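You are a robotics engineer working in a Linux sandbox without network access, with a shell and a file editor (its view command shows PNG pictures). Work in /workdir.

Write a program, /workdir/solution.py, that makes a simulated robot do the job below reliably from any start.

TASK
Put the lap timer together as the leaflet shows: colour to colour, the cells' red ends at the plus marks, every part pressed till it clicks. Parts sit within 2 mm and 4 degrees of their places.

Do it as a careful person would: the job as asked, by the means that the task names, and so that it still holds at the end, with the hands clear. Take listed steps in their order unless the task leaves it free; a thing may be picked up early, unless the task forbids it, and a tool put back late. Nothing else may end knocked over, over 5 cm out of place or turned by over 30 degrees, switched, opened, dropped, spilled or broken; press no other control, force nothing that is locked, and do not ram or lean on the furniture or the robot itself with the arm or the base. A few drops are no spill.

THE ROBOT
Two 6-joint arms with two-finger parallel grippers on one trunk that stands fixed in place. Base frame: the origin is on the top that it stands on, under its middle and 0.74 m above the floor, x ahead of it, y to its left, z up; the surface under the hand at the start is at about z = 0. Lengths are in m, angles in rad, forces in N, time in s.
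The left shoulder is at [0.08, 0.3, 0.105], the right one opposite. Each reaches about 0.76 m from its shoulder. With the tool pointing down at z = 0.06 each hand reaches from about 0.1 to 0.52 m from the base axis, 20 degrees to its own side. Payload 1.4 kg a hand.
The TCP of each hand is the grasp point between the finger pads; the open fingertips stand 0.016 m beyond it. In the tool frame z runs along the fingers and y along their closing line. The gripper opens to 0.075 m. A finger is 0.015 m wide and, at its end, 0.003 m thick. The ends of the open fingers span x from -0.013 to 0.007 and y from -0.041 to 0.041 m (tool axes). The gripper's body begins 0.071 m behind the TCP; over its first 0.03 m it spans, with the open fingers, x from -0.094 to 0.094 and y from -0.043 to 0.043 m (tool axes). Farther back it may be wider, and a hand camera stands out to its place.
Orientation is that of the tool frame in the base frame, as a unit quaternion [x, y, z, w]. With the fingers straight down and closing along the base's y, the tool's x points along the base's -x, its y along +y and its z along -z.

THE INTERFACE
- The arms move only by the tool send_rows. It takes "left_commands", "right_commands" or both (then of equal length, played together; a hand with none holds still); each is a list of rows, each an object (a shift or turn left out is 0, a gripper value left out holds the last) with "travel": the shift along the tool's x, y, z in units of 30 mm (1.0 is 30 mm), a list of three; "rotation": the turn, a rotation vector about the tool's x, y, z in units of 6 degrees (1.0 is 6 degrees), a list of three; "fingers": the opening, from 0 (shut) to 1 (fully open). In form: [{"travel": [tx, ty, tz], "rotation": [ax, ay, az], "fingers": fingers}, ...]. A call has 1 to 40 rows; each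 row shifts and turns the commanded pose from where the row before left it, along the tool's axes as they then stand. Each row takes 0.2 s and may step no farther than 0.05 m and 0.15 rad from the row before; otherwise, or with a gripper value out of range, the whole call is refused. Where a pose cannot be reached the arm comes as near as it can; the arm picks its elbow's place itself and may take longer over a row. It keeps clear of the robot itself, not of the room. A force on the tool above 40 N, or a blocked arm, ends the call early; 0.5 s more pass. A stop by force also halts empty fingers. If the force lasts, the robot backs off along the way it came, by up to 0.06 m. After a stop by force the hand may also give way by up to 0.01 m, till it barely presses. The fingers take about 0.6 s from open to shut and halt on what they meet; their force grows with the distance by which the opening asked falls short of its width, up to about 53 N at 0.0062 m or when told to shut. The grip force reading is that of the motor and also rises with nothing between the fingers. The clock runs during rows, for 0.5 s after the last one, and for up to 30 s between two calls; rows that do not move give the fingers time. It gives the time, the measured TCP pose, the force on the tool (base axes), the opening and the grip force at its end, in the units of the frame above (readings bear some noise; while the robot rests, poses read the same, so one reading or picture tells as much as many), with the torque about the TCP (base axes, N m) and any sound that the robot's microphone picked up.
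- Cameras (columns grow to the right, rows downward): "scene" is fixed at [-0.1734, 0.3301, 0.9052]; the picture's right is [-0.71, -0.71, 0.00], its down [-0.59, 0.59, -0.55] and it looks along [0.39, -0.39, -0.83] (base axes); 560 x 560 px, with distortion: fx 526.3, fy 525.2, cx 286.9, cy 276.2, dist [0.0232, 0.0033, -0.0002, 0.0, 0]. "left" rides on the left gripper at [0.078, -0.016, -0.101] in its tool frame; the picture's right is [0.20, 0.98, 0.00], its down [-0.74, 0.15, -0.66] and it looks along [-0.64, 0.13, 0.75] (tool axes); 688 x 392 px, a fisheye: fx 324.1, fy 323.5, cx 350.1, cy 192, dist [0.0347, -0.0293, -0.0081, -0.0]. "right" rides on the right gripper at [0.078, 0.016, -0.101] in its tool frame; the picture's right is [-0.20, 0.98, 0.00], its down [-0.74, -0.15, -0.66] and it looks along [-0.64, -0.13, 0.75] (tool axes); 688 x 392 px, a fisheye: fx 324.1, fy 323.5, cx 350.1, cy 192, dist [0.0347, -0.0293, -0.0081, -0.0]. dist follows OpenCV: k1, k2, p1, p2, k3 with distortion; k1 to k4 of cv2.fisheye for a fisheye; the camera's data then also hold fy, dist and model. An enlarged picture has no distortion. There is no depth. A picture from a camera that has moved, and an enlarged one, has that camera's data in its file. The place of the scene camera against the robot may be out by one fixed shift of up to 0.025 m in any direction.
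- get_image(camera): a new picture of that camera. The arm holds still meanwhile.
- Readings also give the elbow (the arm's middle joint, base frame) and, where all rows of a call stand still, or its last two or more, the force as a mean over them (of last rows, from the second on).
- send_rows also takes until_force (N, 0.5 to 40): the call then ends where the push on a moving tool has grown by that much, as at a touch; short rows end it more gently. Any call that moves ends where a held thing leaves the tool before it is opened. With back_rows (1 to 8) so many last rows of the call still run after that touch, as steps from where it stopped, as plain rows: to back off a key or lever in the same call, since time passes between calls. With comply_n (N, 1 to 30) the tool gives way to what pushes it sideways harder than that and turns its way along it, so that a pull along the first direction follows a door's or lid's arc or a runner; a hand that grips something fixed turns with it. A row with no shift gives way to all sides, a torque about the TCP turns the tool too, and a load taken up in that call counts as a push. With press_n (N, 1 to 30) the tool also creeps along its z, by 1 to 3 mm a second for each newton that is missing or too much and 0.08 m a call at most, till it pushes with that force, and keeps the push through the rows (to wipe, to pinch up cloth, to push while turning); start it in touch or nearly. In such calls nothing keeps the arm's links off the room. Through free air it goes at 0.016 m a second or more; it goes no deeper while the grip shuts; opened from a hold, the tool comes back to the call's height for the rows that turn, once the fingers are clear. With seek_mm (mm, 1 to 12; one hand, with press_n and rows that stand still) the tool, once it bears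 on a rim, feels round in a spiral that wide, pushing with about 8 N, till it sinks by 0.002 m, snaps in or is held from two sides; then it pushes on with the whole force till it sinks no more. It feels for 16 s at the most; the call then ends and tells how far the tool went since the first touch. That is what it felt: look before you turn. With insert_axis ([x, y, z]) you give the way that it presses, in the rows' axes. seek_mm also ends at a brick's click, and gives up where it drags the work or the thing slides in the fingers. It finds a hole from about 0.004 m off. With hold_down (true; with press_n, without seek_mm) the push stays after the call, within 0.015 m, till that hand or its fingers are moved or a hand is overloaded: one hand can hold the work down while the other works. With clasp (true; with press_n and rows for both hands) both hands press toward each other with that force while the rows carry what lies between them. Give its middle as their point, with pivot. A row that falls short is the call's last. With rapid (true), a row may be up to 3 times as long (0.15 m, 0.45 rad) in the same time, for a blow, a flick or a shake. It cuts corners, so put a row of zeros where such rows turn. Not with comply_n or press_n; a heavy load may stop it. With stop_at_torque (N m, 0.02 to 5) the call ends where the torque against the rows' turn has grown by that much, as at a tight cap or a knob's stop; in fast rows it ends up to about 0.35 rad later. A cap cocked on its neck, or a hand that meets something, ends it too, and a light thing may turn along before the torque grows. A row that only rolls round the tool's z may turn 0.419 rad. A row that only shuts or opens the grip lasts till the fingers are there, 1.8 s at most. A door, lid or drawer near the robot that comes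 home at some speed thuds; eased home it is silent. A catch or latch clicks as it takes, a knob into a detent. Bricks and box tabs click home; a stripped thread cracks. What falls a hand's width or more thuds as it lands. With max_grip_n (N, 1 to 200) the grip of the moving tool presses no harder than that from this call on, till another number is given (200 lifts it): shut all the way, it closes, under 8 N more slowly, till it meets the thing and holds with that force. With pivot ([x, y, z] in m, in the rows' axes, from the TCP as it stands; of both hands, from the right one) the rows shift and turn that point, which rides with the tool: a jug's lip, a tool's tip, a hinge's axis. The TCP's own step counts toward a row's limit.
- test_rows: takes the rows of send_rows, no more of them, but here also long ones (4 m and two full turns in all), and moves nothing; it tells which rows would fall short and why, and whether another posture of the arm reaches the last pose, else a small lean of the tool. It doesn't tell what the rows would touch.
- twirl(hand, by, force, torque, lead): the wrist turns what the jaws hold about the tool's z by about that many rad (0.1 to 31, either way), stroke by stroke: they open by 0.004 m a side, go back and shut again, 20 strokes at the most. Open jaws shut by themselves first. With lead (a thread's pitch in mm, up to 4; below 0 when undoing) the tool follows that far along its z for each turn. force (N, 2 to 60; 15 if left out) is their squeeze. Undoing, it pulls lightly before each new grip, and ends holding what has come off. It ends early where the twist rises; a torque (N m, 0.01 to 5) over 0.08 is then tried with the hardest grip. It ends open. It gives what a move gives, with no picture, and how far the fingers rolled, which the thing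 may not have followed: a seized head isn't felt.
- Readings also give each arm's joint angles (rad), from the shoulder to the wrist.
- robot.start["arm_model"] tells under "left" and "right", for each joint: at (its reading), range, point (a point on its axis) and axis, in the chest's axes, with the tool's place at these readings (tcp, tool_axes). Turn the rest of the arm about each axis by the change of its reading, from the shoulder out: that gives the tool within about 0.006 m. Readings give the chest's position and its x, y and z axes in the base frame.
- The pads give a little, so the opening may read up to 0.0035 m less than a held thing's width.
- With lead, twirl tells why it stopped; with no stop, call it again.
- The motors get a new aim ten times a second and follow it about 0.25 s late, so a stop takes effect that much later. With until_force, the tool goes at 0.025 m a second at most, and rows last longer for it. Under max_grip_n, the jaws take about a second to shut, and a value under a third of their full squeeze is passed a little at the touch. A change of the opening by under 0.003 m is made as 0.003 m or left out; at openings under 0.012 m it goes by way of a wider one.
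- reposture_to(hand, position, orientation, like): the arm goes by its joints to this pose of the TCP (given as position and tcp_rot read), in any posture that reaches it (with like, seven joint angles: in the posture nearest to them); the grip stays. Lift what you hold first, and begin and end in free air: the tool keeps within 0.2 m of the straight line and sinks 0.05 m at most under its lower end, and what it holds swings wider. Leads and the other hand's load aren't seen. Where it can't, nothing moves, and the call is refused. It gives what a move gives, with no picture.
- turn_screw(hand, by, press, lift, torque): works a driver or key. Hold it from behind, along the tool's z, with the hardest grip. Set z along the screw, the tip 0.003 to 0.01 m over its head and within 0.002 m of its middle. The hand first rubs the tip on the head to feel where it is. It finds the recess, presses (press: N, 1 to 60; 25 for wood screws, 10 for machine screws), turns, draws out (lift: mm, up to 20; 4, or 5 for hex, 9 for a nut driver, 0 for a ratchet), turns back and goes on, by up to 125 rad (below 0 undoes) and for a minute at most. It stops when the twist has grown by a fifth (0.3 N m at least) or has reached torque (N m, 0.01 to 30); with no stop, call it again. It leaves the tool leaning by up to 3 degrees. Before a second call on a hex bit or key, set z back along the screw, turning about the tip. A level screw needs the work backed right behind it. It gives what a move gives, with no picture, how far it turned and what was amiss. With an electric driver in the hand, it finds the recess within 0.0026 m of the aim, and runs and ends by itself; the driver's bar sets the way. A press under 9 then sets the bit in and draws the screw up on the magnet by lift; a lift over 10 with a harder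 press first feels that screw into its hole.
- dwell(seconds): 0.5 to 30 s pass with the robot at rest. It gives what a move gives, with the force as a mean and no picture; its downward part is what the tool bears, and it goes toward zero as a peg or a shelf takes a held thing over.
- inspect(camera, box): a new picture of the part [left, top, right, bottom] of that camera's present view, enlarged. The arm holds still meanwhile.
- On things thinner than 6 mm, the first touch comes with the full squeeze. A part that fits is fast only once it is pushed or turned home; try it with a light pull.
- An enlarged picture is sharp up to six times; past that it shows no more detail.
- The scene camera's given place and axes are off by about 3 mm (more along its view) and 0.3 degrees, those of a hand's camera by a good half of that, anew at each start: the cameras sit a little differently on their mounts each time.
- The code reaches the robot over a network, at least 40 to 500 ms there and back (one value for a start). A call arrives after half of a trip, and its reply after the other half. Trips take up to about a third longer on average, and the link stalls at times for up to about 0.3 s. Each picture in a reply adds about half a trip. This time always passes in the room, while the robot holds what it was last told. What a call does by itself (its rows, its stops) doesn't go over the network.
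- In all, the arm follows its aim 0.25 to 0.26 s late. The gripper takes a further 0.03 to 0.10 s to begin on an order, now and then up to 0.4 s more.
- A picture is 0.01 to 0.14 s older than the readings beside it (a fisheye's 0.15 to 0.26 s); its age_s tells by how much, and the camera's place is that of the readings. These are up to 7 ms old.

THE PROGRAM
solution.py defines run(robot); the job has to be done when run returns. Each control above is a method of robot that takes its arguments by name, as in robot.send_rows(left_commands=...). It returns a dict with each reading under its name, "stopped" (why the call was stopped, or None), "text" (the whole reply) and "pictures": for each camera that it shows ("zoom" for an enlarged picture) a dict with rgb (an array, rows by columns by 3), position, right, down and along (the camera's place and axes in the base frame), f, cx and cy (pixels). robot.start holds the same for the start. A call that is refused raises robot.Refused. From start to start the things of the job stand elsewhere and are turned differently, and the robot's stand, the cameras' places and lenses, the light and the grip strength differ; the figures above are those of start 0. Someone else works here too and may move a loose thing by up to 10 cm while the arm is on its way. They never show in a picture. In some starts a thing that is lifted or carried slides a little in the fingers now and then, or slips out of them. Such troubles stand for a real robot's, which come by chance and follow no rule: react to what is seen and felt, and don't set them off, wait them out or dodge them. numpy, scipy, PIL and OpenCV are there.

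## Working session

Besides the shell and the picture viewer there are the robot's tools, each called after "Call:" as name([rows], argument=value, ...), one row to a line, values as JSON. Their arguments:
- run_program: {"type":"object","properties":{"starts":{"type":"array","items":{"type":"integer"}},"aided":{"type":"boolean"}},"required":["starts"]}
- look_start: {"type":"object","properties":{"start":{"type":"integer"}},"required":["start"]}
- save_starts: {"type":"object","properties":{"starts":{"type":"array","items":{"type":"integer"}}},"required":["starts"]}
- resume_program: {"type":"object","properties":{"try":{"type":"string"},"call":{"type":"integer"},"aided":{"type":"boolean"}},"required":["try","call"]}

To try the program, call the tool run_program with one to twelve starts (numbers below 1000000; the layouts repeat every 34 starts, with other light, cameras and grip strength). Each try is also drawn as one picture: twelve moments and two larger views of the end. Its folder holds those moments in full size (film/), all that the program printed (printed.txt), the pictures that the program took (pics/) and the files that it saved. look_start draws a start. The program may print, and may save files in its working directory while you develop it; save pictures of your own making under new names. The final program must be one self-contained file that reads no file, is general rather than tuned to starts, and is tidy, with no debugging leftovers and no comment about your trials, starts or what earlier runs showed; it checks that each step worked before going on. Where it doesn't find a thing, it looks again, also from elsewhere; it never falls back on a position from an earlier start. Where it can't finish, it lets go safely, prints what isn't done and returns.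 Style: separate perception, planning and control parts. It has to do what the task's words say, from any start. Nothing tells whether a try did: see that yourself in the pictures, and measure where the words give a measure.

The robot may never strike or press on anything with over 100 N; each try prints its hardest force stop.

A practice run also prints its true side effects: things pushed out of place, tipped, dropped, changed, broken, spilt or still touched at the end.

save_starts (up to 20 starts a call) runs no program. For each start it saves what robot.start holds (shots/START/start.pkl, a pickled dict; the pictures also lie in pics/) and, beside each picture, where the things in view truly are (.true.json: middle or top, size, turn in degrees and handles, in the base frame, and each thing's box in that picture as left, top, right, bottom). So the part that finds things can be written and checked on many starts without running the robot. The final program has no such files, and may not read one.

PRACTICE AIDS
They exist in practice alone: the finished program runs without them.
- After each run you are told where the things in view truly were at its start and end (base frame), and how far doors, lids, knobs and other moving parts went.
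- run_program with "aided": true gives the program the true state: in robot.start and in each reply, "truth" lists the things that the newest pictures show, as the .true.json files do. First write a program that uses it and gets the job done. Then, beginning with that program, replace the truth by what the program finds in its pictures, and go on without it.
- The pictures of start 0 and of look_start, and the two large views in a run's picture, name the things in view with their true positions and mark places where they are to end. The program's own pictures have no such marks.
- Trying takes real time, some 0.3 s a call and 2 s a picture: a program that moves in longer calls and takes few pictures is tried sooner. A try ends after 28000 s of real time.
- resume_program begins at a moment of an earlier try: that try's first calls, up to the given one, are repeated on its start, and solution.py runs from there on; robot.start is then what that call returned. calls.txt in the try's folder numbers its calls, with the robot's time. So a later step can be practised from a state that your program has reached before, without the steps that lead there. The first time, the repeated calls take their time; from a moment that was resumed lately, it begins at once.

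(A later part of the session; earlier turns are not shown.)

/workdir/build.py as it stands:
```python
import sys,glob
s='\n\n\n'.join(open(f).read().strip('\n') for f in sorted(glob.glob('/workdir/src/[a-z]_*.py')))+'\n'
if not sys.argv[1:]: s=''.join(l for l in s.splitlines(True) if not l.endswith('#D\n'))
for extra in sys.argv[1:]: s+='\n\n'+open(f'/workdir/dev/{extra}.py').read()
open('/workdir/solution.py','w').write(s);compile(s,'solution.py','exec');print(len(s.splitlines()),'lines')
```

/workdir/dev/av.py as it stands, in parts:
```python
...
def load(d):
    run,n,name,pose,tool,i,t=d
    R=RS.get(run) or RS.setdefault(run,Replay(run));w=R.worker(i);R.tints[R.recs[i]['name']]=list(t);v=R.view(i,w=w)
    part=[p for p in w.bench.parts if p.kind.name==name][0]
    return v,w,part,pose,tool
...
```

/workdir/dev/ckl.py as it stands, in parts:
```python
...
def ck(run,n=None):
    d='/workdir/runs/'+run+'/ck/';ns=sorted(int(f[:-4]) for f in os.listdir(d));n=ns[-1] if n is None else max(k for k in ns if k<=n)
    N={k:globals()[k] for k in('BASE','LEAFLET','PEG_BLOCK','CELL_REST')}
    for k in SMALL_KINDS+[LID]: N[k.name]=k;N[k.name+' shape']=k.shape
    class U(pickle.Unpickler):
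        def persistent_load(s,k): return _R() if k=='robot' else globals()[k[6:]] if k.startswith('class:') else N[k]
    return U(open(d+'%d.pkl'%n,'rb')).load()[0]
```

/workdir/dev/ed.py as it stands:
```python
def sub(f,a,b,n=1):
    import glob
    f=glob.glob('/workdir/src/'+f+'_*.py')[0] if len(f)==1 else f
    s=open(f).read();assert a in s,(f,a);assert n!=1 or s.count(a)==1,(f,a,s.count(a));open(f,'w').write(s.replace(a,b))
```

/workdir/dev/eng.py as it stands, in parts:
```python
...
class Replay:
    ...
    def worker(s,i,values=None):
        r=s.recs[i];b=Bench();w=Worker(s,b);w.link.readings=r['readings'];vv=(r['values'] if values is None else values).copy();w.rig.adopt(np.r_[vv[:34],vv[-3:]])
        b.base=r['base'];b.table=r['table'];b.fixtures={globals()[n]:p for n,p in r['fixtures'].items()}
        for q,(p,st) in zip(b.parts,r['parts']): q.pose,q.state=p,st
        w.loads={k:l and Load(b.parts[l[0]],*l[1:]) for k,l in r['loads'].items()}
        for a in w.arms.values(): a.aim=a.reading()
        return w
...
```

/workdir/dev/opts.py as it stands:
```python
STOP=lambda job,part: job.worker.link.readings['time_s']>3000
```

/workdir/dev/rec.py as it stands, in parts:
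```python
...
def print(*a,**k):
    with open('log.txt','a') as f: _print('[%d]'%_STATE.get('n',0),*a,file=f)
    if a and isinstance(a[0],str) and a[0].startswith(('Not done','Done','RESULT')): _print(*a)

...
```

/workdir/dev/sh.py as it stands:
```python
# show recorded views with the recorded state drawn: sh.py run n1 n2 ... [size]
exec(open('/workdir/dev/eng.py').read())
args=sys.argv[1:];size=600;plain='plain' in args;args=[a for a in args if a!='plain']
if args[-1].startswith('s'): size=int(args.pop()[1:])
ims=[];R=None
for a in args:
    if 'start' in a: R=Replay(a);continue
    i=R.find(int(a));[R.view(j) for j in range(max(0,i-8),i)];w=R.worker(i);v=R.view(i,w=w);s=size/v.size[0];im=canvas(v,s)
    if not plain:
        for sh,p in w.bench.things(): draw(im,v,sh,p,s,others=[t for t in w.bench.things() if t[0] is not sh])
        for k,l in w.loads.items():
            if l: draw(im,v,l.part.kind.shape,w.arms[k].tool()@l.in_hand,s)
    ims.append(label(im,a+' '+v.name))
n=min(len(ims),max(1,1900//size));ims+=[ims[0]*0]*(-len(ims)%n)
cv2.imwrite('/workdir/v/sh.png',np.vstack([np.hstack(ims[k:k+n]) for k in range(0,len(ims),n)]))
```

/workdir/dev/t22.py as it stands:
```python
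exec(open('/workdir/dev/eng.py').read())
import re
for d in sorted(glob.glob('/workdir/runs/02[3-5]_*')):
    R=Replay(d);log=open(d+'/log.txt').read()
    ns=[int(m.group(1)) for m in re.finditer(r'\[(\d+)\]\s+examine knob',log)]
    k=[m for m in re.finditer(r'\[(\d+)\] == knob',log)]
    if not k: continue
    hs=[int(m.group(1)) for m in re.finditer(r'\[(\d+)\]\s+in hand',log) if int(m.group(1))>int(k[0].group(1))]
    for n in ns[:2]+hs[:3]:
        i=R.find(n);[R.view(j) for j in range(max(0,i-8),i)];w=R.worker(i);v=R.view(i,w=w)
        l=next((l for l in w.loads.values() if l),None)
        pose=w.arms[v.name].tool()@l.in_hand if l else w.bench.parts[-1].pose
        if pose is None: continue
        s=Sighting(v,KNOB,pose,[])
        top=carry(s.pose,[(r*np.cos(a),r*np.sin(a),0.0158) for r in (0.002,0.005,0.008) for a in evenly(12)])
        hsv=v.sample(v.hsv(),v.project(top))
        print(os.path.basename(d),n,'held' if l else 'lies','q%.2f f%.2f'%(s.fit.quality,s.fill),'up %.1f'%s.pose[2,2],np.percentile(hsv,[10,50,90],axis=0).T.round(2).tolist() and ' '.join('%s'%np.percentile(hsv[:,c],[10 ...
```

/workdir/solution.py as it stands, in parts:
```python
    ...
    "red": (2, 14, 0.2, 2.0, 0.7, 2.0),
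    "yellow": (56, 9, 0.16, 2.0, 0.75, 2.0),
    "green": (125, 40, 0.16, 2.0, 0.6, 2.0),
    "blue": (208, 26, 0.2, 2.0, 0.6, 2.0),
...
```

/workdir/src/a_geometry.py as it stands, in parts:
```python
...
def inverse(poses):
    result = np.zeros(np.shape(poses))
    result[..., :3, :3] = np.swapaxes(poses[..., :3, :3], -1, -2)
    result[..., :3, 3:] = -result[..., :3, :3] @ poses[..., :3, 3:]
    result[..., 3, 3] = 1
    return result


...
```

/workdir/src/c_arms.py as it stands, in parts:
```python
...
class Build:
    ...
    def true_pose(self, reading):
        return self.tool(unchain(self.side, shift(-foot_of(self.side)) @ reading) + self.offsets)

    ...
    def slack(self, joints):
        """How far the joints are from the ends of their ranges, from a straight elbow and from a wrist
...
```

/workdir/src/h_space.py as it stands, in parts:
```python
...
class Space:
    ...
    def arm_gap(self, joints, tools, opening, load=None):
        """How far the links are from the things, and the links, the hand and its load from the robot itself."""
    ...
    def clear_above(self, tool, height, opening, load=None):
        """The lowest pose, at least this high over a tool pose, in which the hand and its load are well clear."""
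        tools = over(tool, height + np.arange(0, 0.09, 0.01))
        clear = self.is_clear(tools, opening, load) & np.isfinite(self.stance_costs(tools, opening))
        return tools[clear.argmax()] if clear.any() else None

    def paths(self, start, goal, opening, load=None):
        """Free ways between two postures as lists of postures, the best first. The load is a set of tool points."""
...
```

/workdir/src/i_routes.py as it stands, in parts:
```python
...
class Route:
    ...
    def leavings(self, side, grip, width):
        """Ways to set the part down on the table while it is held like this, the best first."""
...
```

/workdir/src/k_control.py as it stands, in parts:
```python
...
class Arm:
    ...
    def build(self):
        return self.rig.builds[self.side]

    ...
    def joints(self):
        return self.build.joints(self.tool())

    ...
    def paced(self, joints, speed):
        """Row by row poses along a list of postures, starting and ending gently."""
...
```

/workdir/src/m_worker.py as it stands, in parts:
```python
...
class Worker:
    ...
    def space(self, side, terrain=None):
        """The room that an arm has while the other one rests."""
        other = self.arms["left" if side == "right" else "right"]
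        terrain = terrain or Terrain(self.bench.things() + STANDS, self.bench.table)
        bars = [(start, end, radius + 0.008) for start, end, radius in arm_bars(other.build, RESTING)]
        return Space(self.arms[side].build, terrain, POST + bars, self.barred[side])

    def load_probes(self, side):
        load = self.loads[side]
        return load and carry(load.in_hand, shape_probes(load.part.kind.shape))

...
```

```bash
cd /workdir && sed -n '/^\[494\]/,/^\[503\]/p' runs/025_start25/log.txt | cut -c1-420; sed -n 490,503p runs/025_start25/calls.txt; ls runs/025_start25/ck | sort -n | tr '\n' ' '; cat dev/ckl.py; python dev/sh.py 025_start25 447 474 484 494 s450
```

```text
[494]    in hand 716 555 q0.70 f0.95 [ -1.8   0.9   1.    0.2 -11.3  -1.8]
[494] == processor held t 990 cpu 210
[497]    send_rows: stopped in row 3 (left hand): the force on the tool passed its limit at 43 N (the readings are from after the stop); the commanded pose is now the measured one
[497] Trouble: the left arm was stopped: stopped in row 3 (left hand): the force on the tool passed its limit at 43 N (the readings are from after the stop); the commanded pose is now the measured one
[499] == processor held t 1000 cpu 214
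[502]    set down left cost 8.0 tool [0.197 0.089 0.027] [ 0.342  0.    -0.94 ] up [-1.  0.  0.]
[505] == processor loose t 1016 cpu 217
[509]    examine processor [-97, -97, 606, -197, 227, -214, -308, 605, -279, -280, 338, 229, -271, -278, 237] q0.77 f0.95 [ 4.9 15.7  1.2 -0.2  0.3  0.3]
[512]    examine processor [657, 657, -205, -212, -183, -177, -262, -117, -257, -215, -140, -168, -221, -224, -140] q0.90 f0.96 [-1.   1.   0.9 -0.  -0.   0.1]
[512]    take processor left cost 5.0 tool [0.19  0.094 0.023] [-0.641 -0.006 -0.768] w 0.036 0.05
[520]    sank [ 0.4  0.9 -0.1 -0.  -0.1 -0.1] width 0.0351
[522]    in hand 342 342 q0.71 f0.92 [ 0.3 -0.1 -0.3 -0.5 -0.1 -0.3]
[522] == processor held t 1053 cpu 233
[525]    set down left cost 4.4 tool [0.155 0.137 0.025] [ 0.342  0.    -0.94 ] up [0. 0. 1.]
[528] == processor loose t 1070 cpu 236
[532]    examine processor [774, 774, 774, 714, 799, 714, 790, 791, -104, -104, 714, 774, -103, -103, 714] q0.71 f0.97 [-1.1  0.3 -0.4 -0.1 -0.  -1.9]
[532] Trouble: the processor has been taken up again and again
[532] == processor loose t 1074 cpu 240
[535]    examine processor [870, 870] q0.79 f0.97 [ 0.2  0.8 -1.4 -1.1 -0.7  0.4]
[535]    take processor left cost 0.9 tool [0.16  0.139 0.027] [ 0.151  0.002 -0.989] w 0.028 0.042
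[543]    sank [-0.  -0.2 -0.6  0.3  0.2 -0.4] width 0.027
[545]    in hand 702 702 q0.71 f0.95 [-0.7 -0.3 -0.7 -0.4  0.7 -0.2]
[545] == processor held t 1096 cpu 242
[548]    seat processor left cost 0.8 tool [0.269 0.13  0.041] [ 0.168 -0.01  -0.986] w 0.028 0.033
[549]    in hand 684 684 q0.67 f0.98 [ 0.6  0.7 -0.6  0.1  0.3  0. ]
[550]    timer 0.57 877 [-1.2  0.4  0.   0.   1.1  0.2] [0.15 0.08 0.2  0.17 0.2  0.07]
[550]    off by [-0.1  1.9  1.4 -0.1 -1.1 -0.6]
[554]    above [-0.5 -0.4  8.8 -0.1 -0.3  0.2]
[555]    touch [-1.5 -0.4  2.9 -0.1 -0.5  0.2] False
[556]    send_rows: heard: snap | stopped in row 3 (left hand): FORCE
[556]    press 10 [-0.9 -0.7  1.6 -0.3 -0.5  0.2] True
[558] == lid loose t 1116 cpu 244
[563]    examine lid [20147, 20147] q0.97 f0.98 [-0.2 -0.2 -0.9  0.1  0.3 -0.2]
[563]    take lid right cost 1.1 tool [ 0.407 -0.137  0.051] [-0.338  0.002 -0.941] w 0.013 0.027
[571]    sank [ 0.2 -1.2  1.7  0.  -0.  -0.1] width 0.0134
[573]    in hand 17689 17654 q0.86 f0.98 [ 1.  -0.2  0.7 -0.1 -0.   0.1]
[573] == lid held t 1139 cpu 246
[577]    timer 0.75 333 [-1.7  0.8 -1.6  0.   0.7  0.5] [0.84 0.41 0.74 0.29 0.65 0.34]
[580]    seat lid right cost 1.0 tool [0.3   0.127 0.065] [-0.34  -0.001 -0.94 ] w 0.013 0.027
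[581]    in hand 18129 18125 q0.94 f0.98 [ 0.1  0.2  0.   0.1  0.1 -0.1]
[581]    off by [ 2.2  1.2 33.6 -0.1 -0.9 -0.4]
[582]    off by [-0.4 -0.8 -2.9 -0.4 -0.3  0.1]
[586]    above [-0.1  0.2 23.4  0.2 -0.1  0. ]
[587]    touch [ 0.3  0.   3.3  0.1 -0.3  0.1] False
[589]    send_rows: the right tool went since the first touch: [0.0004, 0.0004, -0.0002]
[589]    seek [ 2.8 -0.7  1.7 -1.5  0.8 -0.8] False
[590]    send_rows: heard: snap | stopped in row 5 (right hand): FORCE
[590]    press 10 [ 1.3 -0.7  1.2 -0.9  0.8 -0.6] True
[592] == yellow aerial loose t 1184 cpu 250
[598]    examine yellow aerial [1195, 1196, 1196, 1195, -100, -147, -145] q0.91 f0.97 [ 0.3 -1.6  2.  -0.6  0.1  0.4]
[598]    take yellow aerial left cost 4.3 tool [0.174 0.511 0.018] [ 0.392 -0.    -0.92 ] w 0.018 0.032
[606]    sank [ 0.1 -0.5  2.9  0.   0.2 -0. ] width 0.0164
[608]    in hand 1053 1053 q0.86 f0.94 [ 0.4  0.3 -2.2  0.2  0.4 -0.9]
[608] == yellow aerial held t 1213 cpu 255
[611]    set down left cost 4.1 tool [0.261 0.441 0.062] [-0.908  0.016 -0.418] up [0. 0. 1.]
[614] == yellow aerial loose t 1228 cpu 256
[618]    examine yellow aerial [762, 765, 756, -262, -307, -310, -261] q0.89 f0.96 [-1.9  1.7  0.1  0.4  0.1 -0. ]
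[618]    take yellow aerial left cost 0.1 tool [0.258 0.452 0.067] [-0.146  0.004 -0.989] w 0.018 0.032
[626]    sank [-0.5  0.5 -0.5  0.2  0.2  0.4] width 0.0167
[628]    in hand 707 653 q0.78 f0.93 [ 0.4  0.7 -1.8  0.4 -0.6 -0. ]
[628] == yellow aerial held t 1247 cpu 259
[631]    seat yellow aerial left cost 0.0 tool [0.341 0.151 0.112] [-0.132  0.012 -0.991] w 0.018 0.032
[632]    in hand 652 652 q0.69 f0.95 [ 0.1 -1.8  0.  -0.2  0.  -0.1]
[633]    timer 0.9 485 [-0.2 -0.5  0.3  0.1 -0.1 -0.2] [0.12 0.16 0.28 0.15 0.2  0.06]
[633]    off by [-3.4  0.9 -1.2  0.2  0.2  0. ]
[635]    timer 0.89 493 [ 0.6  0.3  0.3  0.1 -0.1  0. ] [0.13 0.16 0.28 0.15 0.21 0.06]
[635]    off by [-0.3 -0.6 -0.1 -0.1 -0.  -0. ]
[639]    above [-0.3  0.5 12.1  0.1  0.1  0.1]
[640]    touch [-0.4  0.6  1.2  0.  -0.1  0. ] False
[641]    press 10 [-0.6  0.5  0.8 -0.2 -0.1  0. ] False
[642]    send_rows: heard: snap, pop | stopped in row 3 (left hand): FORCE
[642]    press 16 [-1.  -0.3  0.8 -0.1 -0.2 -0.1] True
[643]    send_rows: heard: snap | stopped in row 4 (left hand): FORCE
[643]    press 22 [ 0.1  0.2 -0.7  0.1 -0.4  0.1] True
[645] == green aerial loose t 1276 cpu 262
[649]    examine green aerial [1098, 1100, 1100, 1089, -69, -240, -225] q0.84 f0.94 [-3.4 -3.5  1.2  0.2 -0.   1.4]
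[649]    take green aerial left cost 6.7 tool [0.334 0.569 0.02 ] [-0.044 -0.    -0.999] w 0.018 0.032
[657]    sank [ 1.1  1.3 -0.7 -0.1  0.2  0.1] width 0.0164
[659]    in hand 1025 1025 q0.82 f0.94 [-0.   1.2 -3.  -0.   1.   0.2]
[659] == green aerial held t 1302 cpu 266
[662]    set down left cost 6.6 tool [0.247 0.514 0.017] [-0.059 -0.002 -0.998] up [0.999 0.    0.04 ]
[665] == green aerial loose t 1315 cpu 268
[669]    examine green aerial [731, 726, -316, -67, -246, -238, -160] q0.86 f0.93 [-0.5 -0.7  0.7  0.2  0.3  0.3]
[669]    take green aerial left cost 3.7 tool [0.245 0.513 0.018] [-0.673  0.    -0.739] w 0.018 0.032
[677]    sank [-0.   0.7  0.2  0.1  0.1  0.1] width 0.0163
[679]    in hand 346 314 q0.88 f0.95 [ 7.4  0.2  5.3 -0.   8.7 -0. ]
[679] == green aerial held t 1340 cpu 272
[682]    set down left cost 3.0 tool [0.263 0.484 0.064] [ 0.592  0.002 -0.806] up [0. 0. 1.]
[685] == green aerial loose t 1358 cpu 274
[689]    examine green aerial [-251, 539, 597, -157, -275, -271, -411] q0.80 f0.95 [  -9.2    3.5    0.     0.4    0.6 -150. ]
[689]    take green aerial left cost 0.1 tool [0.258 0.485 0.067] [ 0.136 -0.008 -0.991] w 0.018 0.032
[697]    sank [-0.1 -0.7 -0.8  0.   0.  -0.3] width 0.0167
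[698]    send_rows: stopped in row 6 (left hand): the held thing left the tool; the commanded pose is now the measured one
[698] Trouble: the left arm was stopped: stopped in row 6 (left hand): the held thing left the tool; the commanded pose is now the measured one
[699] == green aerial loose t 1378 cpu 276
[703]    found [('green aerial', [260.0, 482.0, 33.0])] lost []
[703] == green aerial loose t 1383 cpu 278
[706]    examine green aerial [554, 554, 554, -262, -117, -223, -280] q0.79 f0.94 [ 0.   0.2 -0.1  0.6 -0.2  0.1]
[706]    take green aerial left cost 0.1 tool [0.257 0.483 0.067] [ 0.137 -0.01  -0.991] w 0.018 0.032
[714]    sank [-0.4  0.  -0.2  0.1  0.  -0.2] width 0.0166
[716]    in hand 665 665 q0.84 f0.94 [-1.2  0.6 -1.4 -0.2 -0.3 -0. ]
[716] == green aerial held t 1401 cpu 280
[719]    seat green aerial left cost 0.0 tool [0.343 0.108 0.112] [ 0.144  0.    -0.99 ] w 0.018 0.032
[720]    in hand 589 589 q0.75 f0.93 [ 0.7  0.7 -0.   0.  -0.1 -0. ]
[721]    timer 0.84 356 [-0.3 -0.9 -0.1 -0.6 -0.3 -0.1] [0.27 0.3  0.42 0.49 0.47 0.07]
[721]    off by [-1.3  0.6  0.6  0.5  0.1  0. ]
[725]    above [ 0.1 -0.1 12.2  0.  -0.2 -0.1]
[726]    touch [-0.2 -0.9  1.7 -0.4 -0.2 -0.1] False
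[727]    press 10 [-0.7 -0.7  0.7 -0.5 -0.1  0. ] False
[728]    send_rows: heard: snap | stopped in row 4 (left hand): FORCE
[728]    press 16 [-0.2 -1.6 -0.7 -0.8 -0.1 -0.1] True
[730] == blue aerial loose t 1423 cpu 282
[734]    examine blue aerial [801, 799, 795, -176, 328, -226, 24] q0.85 f0.92 [-0.2  0.1  0.1 -0.1 -0.1 -0.1]
[734]    take blue aerial left cost 3.8 tool [0.172 0.396 0.019] [-0.547  0.    -0.837] w 0.018 0.032
[742]    sank [-0.5 -0.1 -0.7 -0.1 -0.3  0.1] width 0.0165
[744]    in hand 482 482 q0.76 f0.84 [ 0.2  0.7 -1.   0.3 -0.5  0.3]
[744] == blue aerial held t 1445 cpu 286
[747]    set down left cost 3.5 tool [0.184 0.435 0.06 ] [ 0.826  0.01  -0.563] up [0. 0. 1.]
[750] == blue aerial loose t 1460 cpu 287
[754]    examine blue aerial [44, 35, 567, -276, -253, -108, -346] q0.82 f0.95 [   3.8   -3.8   -0.2    0.1    0.4 -150.1]
[754]    take blue aerial left cost 0.1 tool [0.191 0.428 0.067] [ 0.135 -0.004 -0.991] w 0.018 0.032
[762]    sank [-1.4  0.  -0.8 -0.1 -0.1  0.3] width 0.0164
[764]    in hand 649 649 q0.82 f0.94 [-1.  -0.2 -1.   0.8 -0.3  0.1]
[764] == blue aerial held t 1479 cpu 290
[767]    seat blue aerial left cost 0.0 tool [0.343 0.06  0.112] [ 0.145  0.01  -0.989] w 0.018 0.032
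[768]    in hand 490 490 q0.62 f0.92 [ 0.8  0.6  0.  -0.1 -0.1 -0. ]
[769]    timer 0.65 251 [-0.5 -1.3  0.1 -0.3 -0.1 -0.3] [0.47 0.55 0.61 0.7  0.64 0.18]
[769]    off by [-1.1  1.1  0.   0.4  0.1  0. ]
[773]    above [-0.1  0.1 14.4  0.   0.  -0.1]
[774]    touch [-0.1 -0.3  1.3 -0.2 -0.  -0.2] False
[775]    press 10 [-0.3 -0.6  1.1 -0.5 -0.1 -0.2] False
[776]    press 16 [-0.7 -2.5  0.4 -1.2 -0.5 -0.2] False
[777]    send_rows: heard: snap | stopped in row 6 (left hand): FORCE
[777]    press 22 [-1.1 -3.7 -1.1 -2.6 -0.4  0.1] True
[779] == red aerial loose t 1503 cpu 292
[783]    examine red aerial [684, 679, 678, 483, -195, -164, -177] q0.82 f0.93 [-2.3  1.   0.3 -0.3  0.   0.4]
[783]    take red aerial left cost 3.9 tool [0.432 0.3   0.018] [-0.681  0.    -0.732] w 0.018 0.032
[791]    sank [ 0.4 -0.2 -1.3 -0.1  0.3 -0.1] width 0.0164
[793]    in hand 310 310 q0.57 f0.86 [ 0.2  0.8 -0.6  0.5 -0.3  0.5]
[793] == red aerial held t 1525 cpu 296
[796]    set down left cost 3.4 tool [0.468 0.447 0.062] [ 0.71   0.01  -0.705] up [0. 0. 1.]
[799] == red aerial loose t 1540 cpu 297
[803]    examine red aerial [690, 690, 716, -166, -16, -179, -269] q0.89 f0.96 [   1.5    1.     0.9    0.7    0.5 -120. ]
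[803]    take red aerial left cost 0.0 tool [0.471 0.438 0.067] [ 0.011  0.005 -1.   ] w 0.018 0.032
[811]    sank [ 1.1 -0.   1.6  0.5 -0.3  0.1] width 0.0164
[813]    in hand 655 621 q0.80 f0.95 [ 0.3  0.3 -2.2 -0.9 -0.2 -0. ]
[813] == red aerial held t 1565 cpu 300
[817]    seat red aerial left cost 0.0 tool [0.341 0.204 0.113] [ 0.011 -0.012 -1.   ] w 0.018 0.032
[818]    in hand 675 675 q0.77 f0.93 [-0.5  0.7 -0.6  0.5 -0.2  0. ]
[819]    timer 0.89 438 [-1.1 -0.9  0.7 -0.3  0.1 -0.1] [0.11 0.19 0.49 0.22 0.27 0.1 ]
[819]    off by [-1.1  1.1  0.8  0.5 -0.6 -0. ]
[823]    above [-0.5 -0.1 12.9 -0.5 -0.1 -0. ]
[824]    touch [-1.3 -0.  11.3 -0.5 -0.1 -0. ] False
[826]    send_rows: the left tool went since the first touch: [0.0001, -0.0004, -0.0001]
[826]    seek [-1.6 -1.  10.4 -1.4 -0.2 -0.4] False
[826] Trouble: the red aerial did not go into its seat
[828] == red aerial held t 1606 cpu 302
[831]    seat red aerial left cost 0.0 tool [0.344 0.203 0.112] [ 0.014 -0.003 -1.   ] w 0.018 0.032
[832]    in hand 661 661 q0.78 f0.92 [-0.8  0.2  0.2  0.1 -1.2  0. ]
[833]    timer 0.94 415 [-1.5 -0.6  0.6 -0.3 -0.1 -0.3] [0.14 0.17 0.5  0.23 0.25 0.08]
[833]    off by [ 0.9  3.   0.1  1.7 -0.3  0. ]
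[835]    timer 0.94 400 [-1.5  0.   0.7 -0.4 -0.1 -0.1] [0.14 0.17 0.51 0.23 0.26 0.08]
[835]    off by [-0.2  0.5 -0.5  0.4  0.   0. ]
[839]    above [-0.3 -0.6 13.5  0.  -0.2 -0.1]
[840]    touch [-0.  -0.6  1.4 -0.3 -0.3  0.1] False
[841]    press 10 [-0.3 -1.   1.2 -0.3 -0.5 -0.1] False
[842]    send_rows: heard: snap | stopped in row 3 (left hand): FORCE
[842]    press 16 [-0.4 -0.8 -0.1 -0.6 -0.7  0.1] True
[844] == knob loose t 1626 cpu 304
[850]    examine knob [290, 280, 277, -45, -45, -88, -84] q0.88 f0.57 None
[851] Trouble: the knob is not where it was seen
[851] == knob loose t 1638 cpu 306
[854]    found [('knob', [430.0, -284.0, 8.0])] lost []
[854] == knob loose t 1643 cpu 308
[857]    examine knob [288, 291, 295, -25, -25, -77, -78] q0.86 f0.60 [-1.4 -1.8  0.7 -0.8  0.1 -0.3]
[857]    take knob right cost 0.7 tool [ 0.425 -0.28   0.018] [ 0.513  0.004 -0.858] w 0.022 0.036
[865]    sank [ 1.1 -0.1  1.5 -0.1  0.2  0. ] width 0.0204
[867]    in hand 120 120 q0.67 f0.42 [-1.  -0.3 -1.1  0.3 -0.4  0.1]
[867] == knob held t 1661 cpu 313
[871]    set down right cost 3.6 tool [ 0.433 -0.206  0.019] [ 0.499  0.004 -0.866] up [0. 0. 1.]
[874] == knob loose t 1684 cpu 315
[878]    examine knob [266, 257, 242, -66, 238, -65, -111] q0.88 f0.51 None
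[879] Trouble: the knob is not where it was seen
[879] == knob loose t 1693 cpu 317
[882]    found [('knob', [433.0, -200.0, 8.0])] lost []
[882] == knob loose t 1698 cpu 318
[885]    examine knob [232, 225, 236, -101, -66, -124, -128] q0.86 f0.49 None
[886] Trouble: the knob is not where it was seen
[886] == knob loose t 1702 cpu 320
[889]    found [('knob', [432.0, -200.0, 8.0])] lost []
[889] == knob loose t 1708 cpu 321
[892]    examine knob [288, 269, 281, -82, -83, -89, -91] q0.91 f0.60 None
[893] Trouble: the knob is not where it was seen
[893] == knob loose t 1713 cpu 324
[896]    found [('knob', [433.0, -200.0, 8.0])] lost []
[896] == knob loose t 1720 cpu 325
[899]    examine knob [274, 243, 268, -99, -99, -106, -106] q0.90 f0.54 None
[900] Trouble: the knob is not where it was seen
[900] == knob loose t 1724 cpu 327
[923]    found [('knob', [433.0, -200.0, 8.0])] lost []
[923] == knob loose t 1768 cpu 333
[926]    examine knob [249, 249, 259, -55, -54, -96, -95] q0.90 f0.55 None
[927] Trouble: the knob is not where it was seen
[927] == knob loose t 1773 cpu 336
[930]    found [('knob', [432.0, -200.0, 8.0])] lost []
[930] == knob loose t 1778 cpu 337
[933]    examine knob [281, 277, 289, -71, -70, -68, -69] q0.87 f0.59 None
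[934] Trouble: the knob is not where it was seen
[934] == knob loose t 1782 cpu 339
[937]    found [('knob', [432.0, -200.0, 8.0])] lost []
[937] == knob loose t 1788 cpu 341
[940]    examine knob [214, 216] q0.88 f0.40 None
[941] Trouble: the knob is not where it was seen
[941] == knob loose t 1798 cpu 342
[980]    found [('knob', [431.0, -201.0, 8.0])] lost []
[980] == knob loose t 1876 cpu 353
[983]    examine knob [560, 564, 563, 374, 387, 373, 372] q0.95 f0.96 [ 0.   1.7  1.5 -0.8 -1.9 -1.3]
[983]    take knob right cost 1.3 tool [ 0.43  -0.199  0.02 ] [-0.372 -0.011 -0.928] w 0.022 0.036
[991]    sank [ 0.  -0.2  0.4 -0.2 -0.2 -0.3] width 0.0206
[993]    in hand 321 321 q0.65 f0.82 [-0.1 -0.3 -0.6  0.1 -0.5 -0. ]
[993] == knob held t 1895 cpu 356
[996]    seat knob right cost 0.9 tool [0.26  0.128 0.066] [-0.337 -0.    -0.942] w 0.022 0.036
[997]    in hand 186 186 q0.54 f0.65 [ 1.1  0.8  0.  -0.4  0.9  0.2]
[998]    timer 0.92 440 [-1.8  1.5  0.4  0.1  0.3 -0. ] [0.09 0.16 0.13 0.1  0.15 0.07]
[998]    off by [ 0.3 -4.8  0.9 -1.2  0.   0. ]
[1000]    timer 0.93 448 [-1.7  1.3  0.6  0.1  0.3 -0.1] [0.09 0.16 0.13 0.1  0.15 0.07]
[1000]    off by [-0.  -1.1  0.3 -0.2  0.2  0. ]
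[1004]    above [-0.1 -0.1 11.4 -0.1 -0.  -0.2]
[1005]    touch [-0.6  0.5 10.8  0.1  0.1 -0.3] False
[1007]    send_rows: the right tool went since the first touch: [-0.0003, 0.0001, 0.0]
[1007]    seek [-0.3  0.1  8.8  1.  -0.9 -0.7] False
[1007] Trouble: the knob did not go into its seat
[1009] == knob held t 1937 cpu 361
[1013]    seat knob right cost 1.0 tool [0.26  0.128 0.066] [-0.352 -0.008 -0.936] w 0.022 0.036
[1014]    in hand 177 177 q0.52 f0.65 [ 0.  -0.2 -0.3 -0.   0.6  0. ]
[1015]    timer 0.95 443 [ 0.1 -0.   0.4  0.1  0.3 -0.3] [0.09 0.16 0.13 0.1  0.15 0.07]
[1015]    off by [-1.2 -0.5 -0.  -0.8 -0.2  0. ]
[1019]    above [ 0.5  1.2 12.6  0.2  0.1 -0.3]
[1020]    touch [ 0.2  1.1 12.5  0.2  0.1 -0.3] False
[1022]    send_rows: the right tool went since the first touch: [-0.0003, 0.0004, 0.0]
[1022]    seek [-0.9  2.1  9.6  1.  -0.8 -0.8] False
[1022] Trouble: the knob did not go into its seat
[1024] == knob held t 1973 cpu 366
[1028]    seat knob right cost 1.1 tool [0.26  0.128 0.066] [-0.362 -0.009 -0.932] w 0.022 0.036
[1029]    in hand 178 178 q0.53 f0.65 [-0.1 -0.1 -0.2 -0.   0.2  0. ]
[1030]    timer 0.94 439 [-0.2  0.4  0.7  0.1  0.3 -0.2] [0.09 0.16 0.13 0.1  0.15 0.07]
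[1030]    off by [-0.7 -1.6 -2.9 -0.3  0.   0. ]
[1034]    above [ 0.4 -0.  13.3 -0.   0.1 -0.2]
[1035]    touch [ 0.2 -1.2  2.1 -0.3  0.3 -0.1] False
[1036]    press 10 [-0.  -1.9  2.3  0.2  0.1 -0.2] False
[1037]    send_rows: heard: snap | stopped in row 4 (right hand): FORCE
[1037]    press 16 [-0.7 -1.1  0.5  0.1  0.3  0.2] True
[1041] RESULT [] troubles 16 cpu 372
490 984.4 s send_rows
491 986.5 s send_rows
492 987.6 s send_rows
493 989.8 s send_rows
494 990.0 s inspect
495 995.4 s send_rows
496 995.6 s test_rows
497 996.9 s send_rows
498 998.2 s send_rows
499 1000.5 s send_rows
500 1004.2 s test_rows
501 1010.5 s send_rows
502 1010.8 s test_rows
503 1012.4 s send_rows
82.pkl 97.pkl 103.pkl 117.pkl 134.pkl 148.pkl 154.pkl 168.pkl 185.pkl 199.pkl 205.pkl 219.pkl 225.pkl 239.pkl 246.pkl 260.pkl 273.pkl 288.pkl 294.pkl 310.pkl 323.pkl 337.pkl 354.pkl 370.pkl 387.pkl 403.pkl 409.pkl 425.pkl 431.pkl 447.pkl 450.pkl 469.pkl 475.pkl 494.pkl 499.pkl 505.pkl 522.pkl 528.pkl 532.pkl 545.pkl 558.pkl 573.pkl 592.pkl 608.pkl 614.pkl 628.pkl 645.pkl 659.pkl 665.pkl 679.pkl 685.pkl 699.pkl 703.pkl 716.pkl 730.pkl 744.pkl 750.pkl 764.pkl 779.pkl 793.pkl 799.pkl 813.pkl 828.pkl 844.pkl 851.pkl 854.pkl 867.pkl 874.pkl 879.pkl 882.pkl 886.pkl 889.pkl 893.pkl 896.pkl 900.pkl 923.pkl 927.pkl 930.pkl 934.pkl 937.pkl 941.pkl 980.pkl 993.pkl 1009.pkl 1024.pkl # load a checkpoint offline: job=ck(run,n)
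exec(open('/workdir/dev/eng.py').read())
exec(open('/workdir/src/z_job.py').read())
class _R: pass
def ck(run,n=None):
    d='/workdir/runs/'+run+'/ck/';ns=sorted(int(f[:-4]) for f in os.listdir(d));n=ns[-1] if n is None else max(k for k in ns if k<=n)
    N={k:globals()[k] for k in('BASE','LEAFLET','PEG_BLOCK','CELL_REST')}
    for k in SMALL_KINDS+[LID]: N[k.name]=k;N[k.name+' shape']=k.shape
    class U(pickle.Unpickler):
        def persistent_load(s,k): return _R() if k=='robot' else globals()[k[6:]] if k.startswith('class:') else N[k]
    return U(open(d+'%d.pkl'%n,'rb')).load()[0]
```

```bash
cd /workdir && cat > dev/t23.py <<'E'
exec(open('/workdir/dev/ckl.py').read())
job=ck('025_start25',494);w=job.worker;h=job.handler;arm=w.arms['left'];load=w.loads['left']
print('q',arm.joints(),'tool',arm.tool()[:3,3],'\n',arm.tool()[:3,:3],'slack',arm.build.slack(arm.joints()))
print({k:np.round(v,2) for k,v in w.link.readings.items() if k.startswith('left')})
sp=w.space('left');q=arm.joints()[None];print('gap',sp.arm_gap(q,arm.build.tool(q),load.width,w.load_probes('left')))
route=h.route(load.part);mv=route.leavings('left',inverse(load.in_hand),load.width)[0]
tool=sp.clear_above(mv.tool,0.025,mv.width,w.load_probes('left'));goal=arm.build.joints(tool);print('goal',goal,tool[:3,3])
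path=next(sp.paths(arm.joints(),goal,load.width,w.load_probes('left')))
rows=arm.paced(path,0.7);T=np.array([arm.build.true_pose(r) for r in rows]);Q=arm.build.joints(T)
print(np.column_stack([Q,T[:,:3,3],sp.arm_gap(Q,T,load.width,w.load_probes('left')),arm.build.slack(Q)])[:9])
job2=ck('025_start25',499);a2=job2.worker.arms['left'];print('after',a2.joints(),a2.tool()[:3,3])
print({k:np.round(v,2) for k,v in job2.worker.link.readings.items() if k.startswith('left')})
E
python dev/t23.py
```

```text
q [1.329 0.005 2.239 1.219 1.431 0.348] tool [0.057 0.156 0.047] 
 [[-0.542  0.816 -0.199]
 [ 0.769  0.577  0.275]
 [ 0.34  -0.004 -0.941]] slack 0.31651723083563743
{'left_position': array([0.05, 0.16, 0.05]), 'left_tcp_rot': array([ 0.45,  0.88,  0.07, -0.16]), 'left_ft_force': array([ -5.6,  12.6, -25.3]), 'left_wrist_torque': array([-0.64,  0.36,  0.38]), 'left_gripper_width': np.float64(0.02), 'left_gripper_force': np.float64(51.2), 'left_joint angles': array([1.33, 0.  , 0.  , 2.25, 1.21, 1.43, 0.36]), 'left_elbow': array([0.06, 0.28, 0.37]), "left joints allow a turn about the tool's z of": array([ 2.62, -1.74])}
gap [0.026]
goal [ 0.811 -0.314  2.47   0.887  1.225  1.876] [0.137 0.079 0.052]
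[[ 1.329 -0.006  2.213  1.257  1.431  0.348  0.058  0.155  0.055  0.025  0.279]
 [ 1.328 -0.028  2.16   1.331  1.431  0.347  0.058  0.154  0.073  0.022  0.205]
 [ 1.326 -0.06   2.081  1.443  1.432  0.346  0.057  0.155  0.1    0.017  0.093]
 [ 1.298 -0.073  2.064  1.461  1.429  0.382  0.06   0.154  0.106  0.019  0.075]
 [ 1.263 -0.08   2.064  1.453  1.424  0.431  0.063  0.151  0.106  0.023  0.083]
 [ 1.229 -0.088  2.065  1.445  1.419  0.479  0.066  0.147  0.106  0.027  0.091]
 [ 1.196 -0.096  2.067  1.436  1.413  0.529  0.069  0.144  0.106  0.031  0.1  ]
 [ 1.164 -0.104  2.069  1.428  1.407  0.58   0.073  0.141  0.106  0.035  0.108]
 [ 1.133 -0.113  2.072  1.419  1.4    0.631  0.076  0.138  0.107  0.04   0.117]]
after [ 1.324 -0.045  2.112  1.398  1.433  0.34 ] [0.059 0.155 0.089]
{'left_position': array([0.06, 0.16, 0.09]), 'left_tcp_rot': array([ 0.45,  0.88,  0.07, -0.16]), 'left_ft_force': array([-0.2, -0.3, -1. ]), 'left_wrist_torque': array([-0.02, -0.03,  0.01]), 'left_gripper_width': np.float64(0.02), 'left_gripper_force': np.float64(51.0), 'left_joint angles': array([ 1.33, -0.05,  0.  ,  2.12,  1.39,  1.43,  0.35]), 'left_elbow': array([0.06, 0.29, 0.37]), "left joints allow a turn about the tool's z of": array([ 2.62, -1.74])}
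```

View /workdir/v/sh.png

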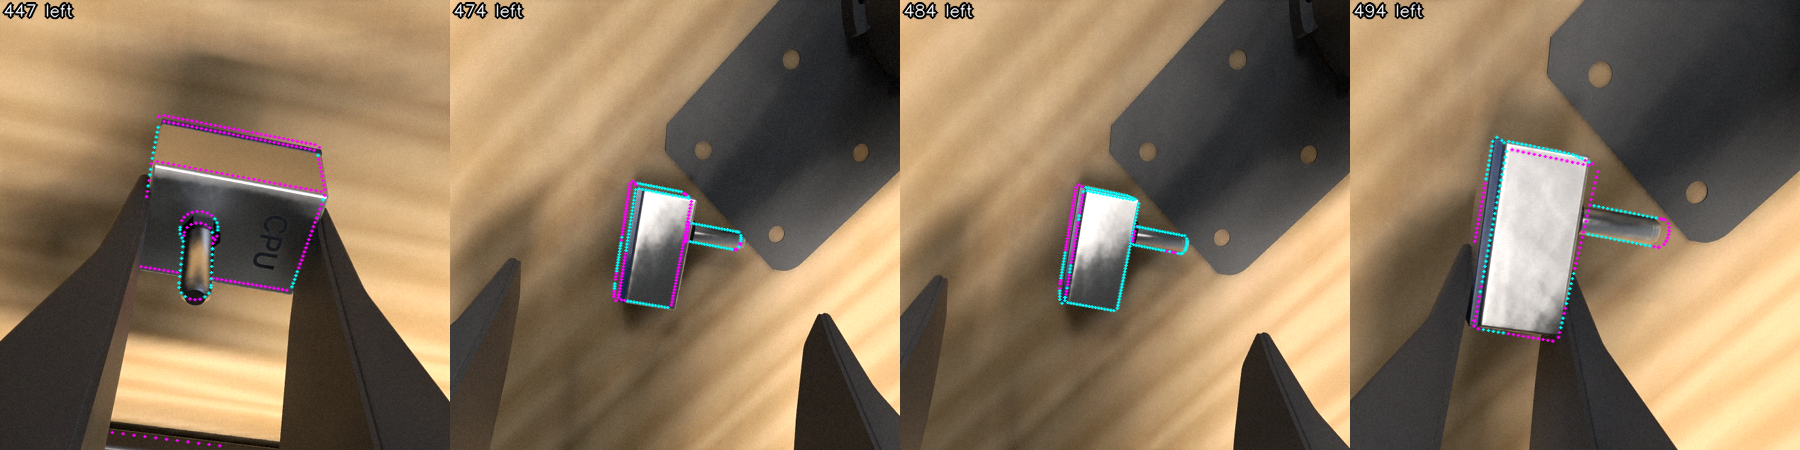

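```bash
cd /workdir && python - <<'E'
exec(open('/workdir/dev/ed.py').read())
sub('a','''    "yellow": (56, 9, 0.16, 2.0, 0.75, 2.0),
''','''    "orange": (18, 7, 0.42, 2.0, 0.12, 2.0),
    "yellow": (56, 9, 0.16, 2.0, 0.75, 2.0),
''')
E
python dev/t22.py | grep -E "start25|start18|start27" | cut -c1-50
cat > dev/seek_test.py <<'E'
import numpy as np
from scipy.spatial.transform import Rotation
def run(robot):
    side='SIDE';r=robot.start;R=Rotation.from_quat(r[side+'_tcp_rot']).as_matrix();p0=np.array(r[side+'_position'])
    z=[{"travel":[0,0,0],"rotation":[0,0,0]}]*2
    q=robot.send_rows(**{side+'_commands':z},press_n=12,seek_mm=SEEK,insert_axis=(-R[2]).tolist())
    print('seek SEEK',((np.array(q[side+'_position'])-p0)*1e3).round(1),q['time_s']-r['time_s'],[l[:150] for l in q['text'].splitlines() if 'touch' in l or 'heard' in l or 'stopped' in l])
E
sed 's/SIDE/right/;s/SEEK/7/g' dev/seek_test.py > solution.py
```

```text
024_start18 739 lies q0.06 f0.45 up 1.0 [22.42 23.
024_start18 767 lies q0.88 f0.99 up 1.0 [20.51 21.
024_start18 749 held q0.65 f0.95 up 1.0 [21.1  21.
024_start18 754 held q0.69 f0.99 up 1.0 [19.09 19.
024_start18 777 held q0.78 f0.97 up 1.0 [20.24 20.
025_start25 850 lies q0.86 f0.97 up 1.0 [19.58 20.
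025_start25 857 lies q0.85 f0.97 up 1.0 [20.   20.
025_start25 867 held q0.68 f0.96 up 1.0 [18.23 20.
025_start25 993 held q0.84 f0.92 up 1.0 [20.51 22.
025_start25 997 held q0.83 f0.91 up 1.0 [15.95 18.
025_start27 742 lies q0.88 f0.97 up 1.0 [24.66 25.
025_start27 752 held q0.83 f0.96 up 1.0 [22.38 24.
025_start27 756 held q0.79 f0.97 up 1.0 [20.1  20.
025_start27 766 held q0.50 f0.99 up 1.0 [22.22 22.
```

Call:
resume_program(try="025_start25", call=1005)

```text
start 25: the program ran to its end; ended at 1933 s after 1 calls; force stops 1, the hardest at 43 N; side effects: timer knob is still touched; picture: runs/026_start25/film.png
truly, at the start (base frame, m): red receiver middle [0.154, 0.154, 0.011], turned -133.0 degrees; yellow receiver middle [0.453, 0.464, 0.011], turned 133.0 degrees; green receiver middle [0.301, 0.381, 0.011], turned -178.0 degrees; blue receiver middle [0.425, 0.051, 0.011], turned 13.0 degrees; purple cell middle [0.23, -0.16, 0.009], turned 123.0 degrees; purple cell middle [0.278, -0.048, 0.013], turned -84.0 degrees; processor module middle [0.082, 0.105, 0.014], turned -104.0 degrees; grey timer lid middle [0.406, -0.135, 0.024], turned -95.0 degrees; red stub aerial middle [0.435, 0.326, 0.008], turned 6.0 degrees; yellow stub aerial middle [0.167, 0.483, 0.008], turned 168.0 degrees; green stub aerial middle [0.342, 0.542, 0.008], turned -159.0 degrees; blue stub aerial middle [0.161, 0.418, 0.008], turned 122.0 degrees; orange menu knob middle [0.428, -0.283, 0.008], turned 17.0 degrees; peg block middle [0.38, 0.385, 0.011], turned -90.0 degrees; timer base middle [0.3, 0.13, 0.016], turned -90.0 degrees; leaflet middle [0.605, 0.188, 0.133], turned -88.0 degrees
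truly, at the end (base frame, m): yellow receiver middle [0.334, 0.154, 0.037], turned -90.0 degrees; green receiver middle [0.334, 0.106, 0.037], turned -90.0 degrees; blue receiver middle [0.334, 0.058, 0.037], turned -90.0 degrees; processor module middle [0.266, 0.13, 0.036], turned -90.0 degrees; grey timer lid middle [0.3, 0.13, 0.037], turned -90.0 degrees; red stub aerial middle [0.342, 0.202, 0.08], turned -105.0 degrees; yellow stub aerial middle [0.342, 0.154, 0.08], turned 89.0 degrees; green stub aerial middle [0.342, 0.106, 0.08], turned 47.0 degrees; blue stub aerial middle [0.342, 0.058, 0.08], turned 90.0 degrees; orange menu knob middle [0.26, 0.133, 0.064], turned -58.0 degrees; timer base middle [0.3, 0.13, 0.016], turned -90.0 degrees; cell rest middle [0.252, -0.051, 0.004], turned -84.0 degrees; peg block middle [0.38, 0.385, 0.011], turned -90.0 degrees; leaflet middle [0.605, 0.188, 0.133], turned -88.0 degrees
seek 7 [ 3.   0.6 -2.5] 17.299999999999955 ['the right tool went since the first touch: [0.0006, 0.0012, 0.0]']
```

```bash
cd /workdir && python build.py x_common xj; df -h /workdir | tail -1; du -sh runs
```

```text
2649 lines
/dev/vda        252G   12G   70G  15% /
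10G	runs
```

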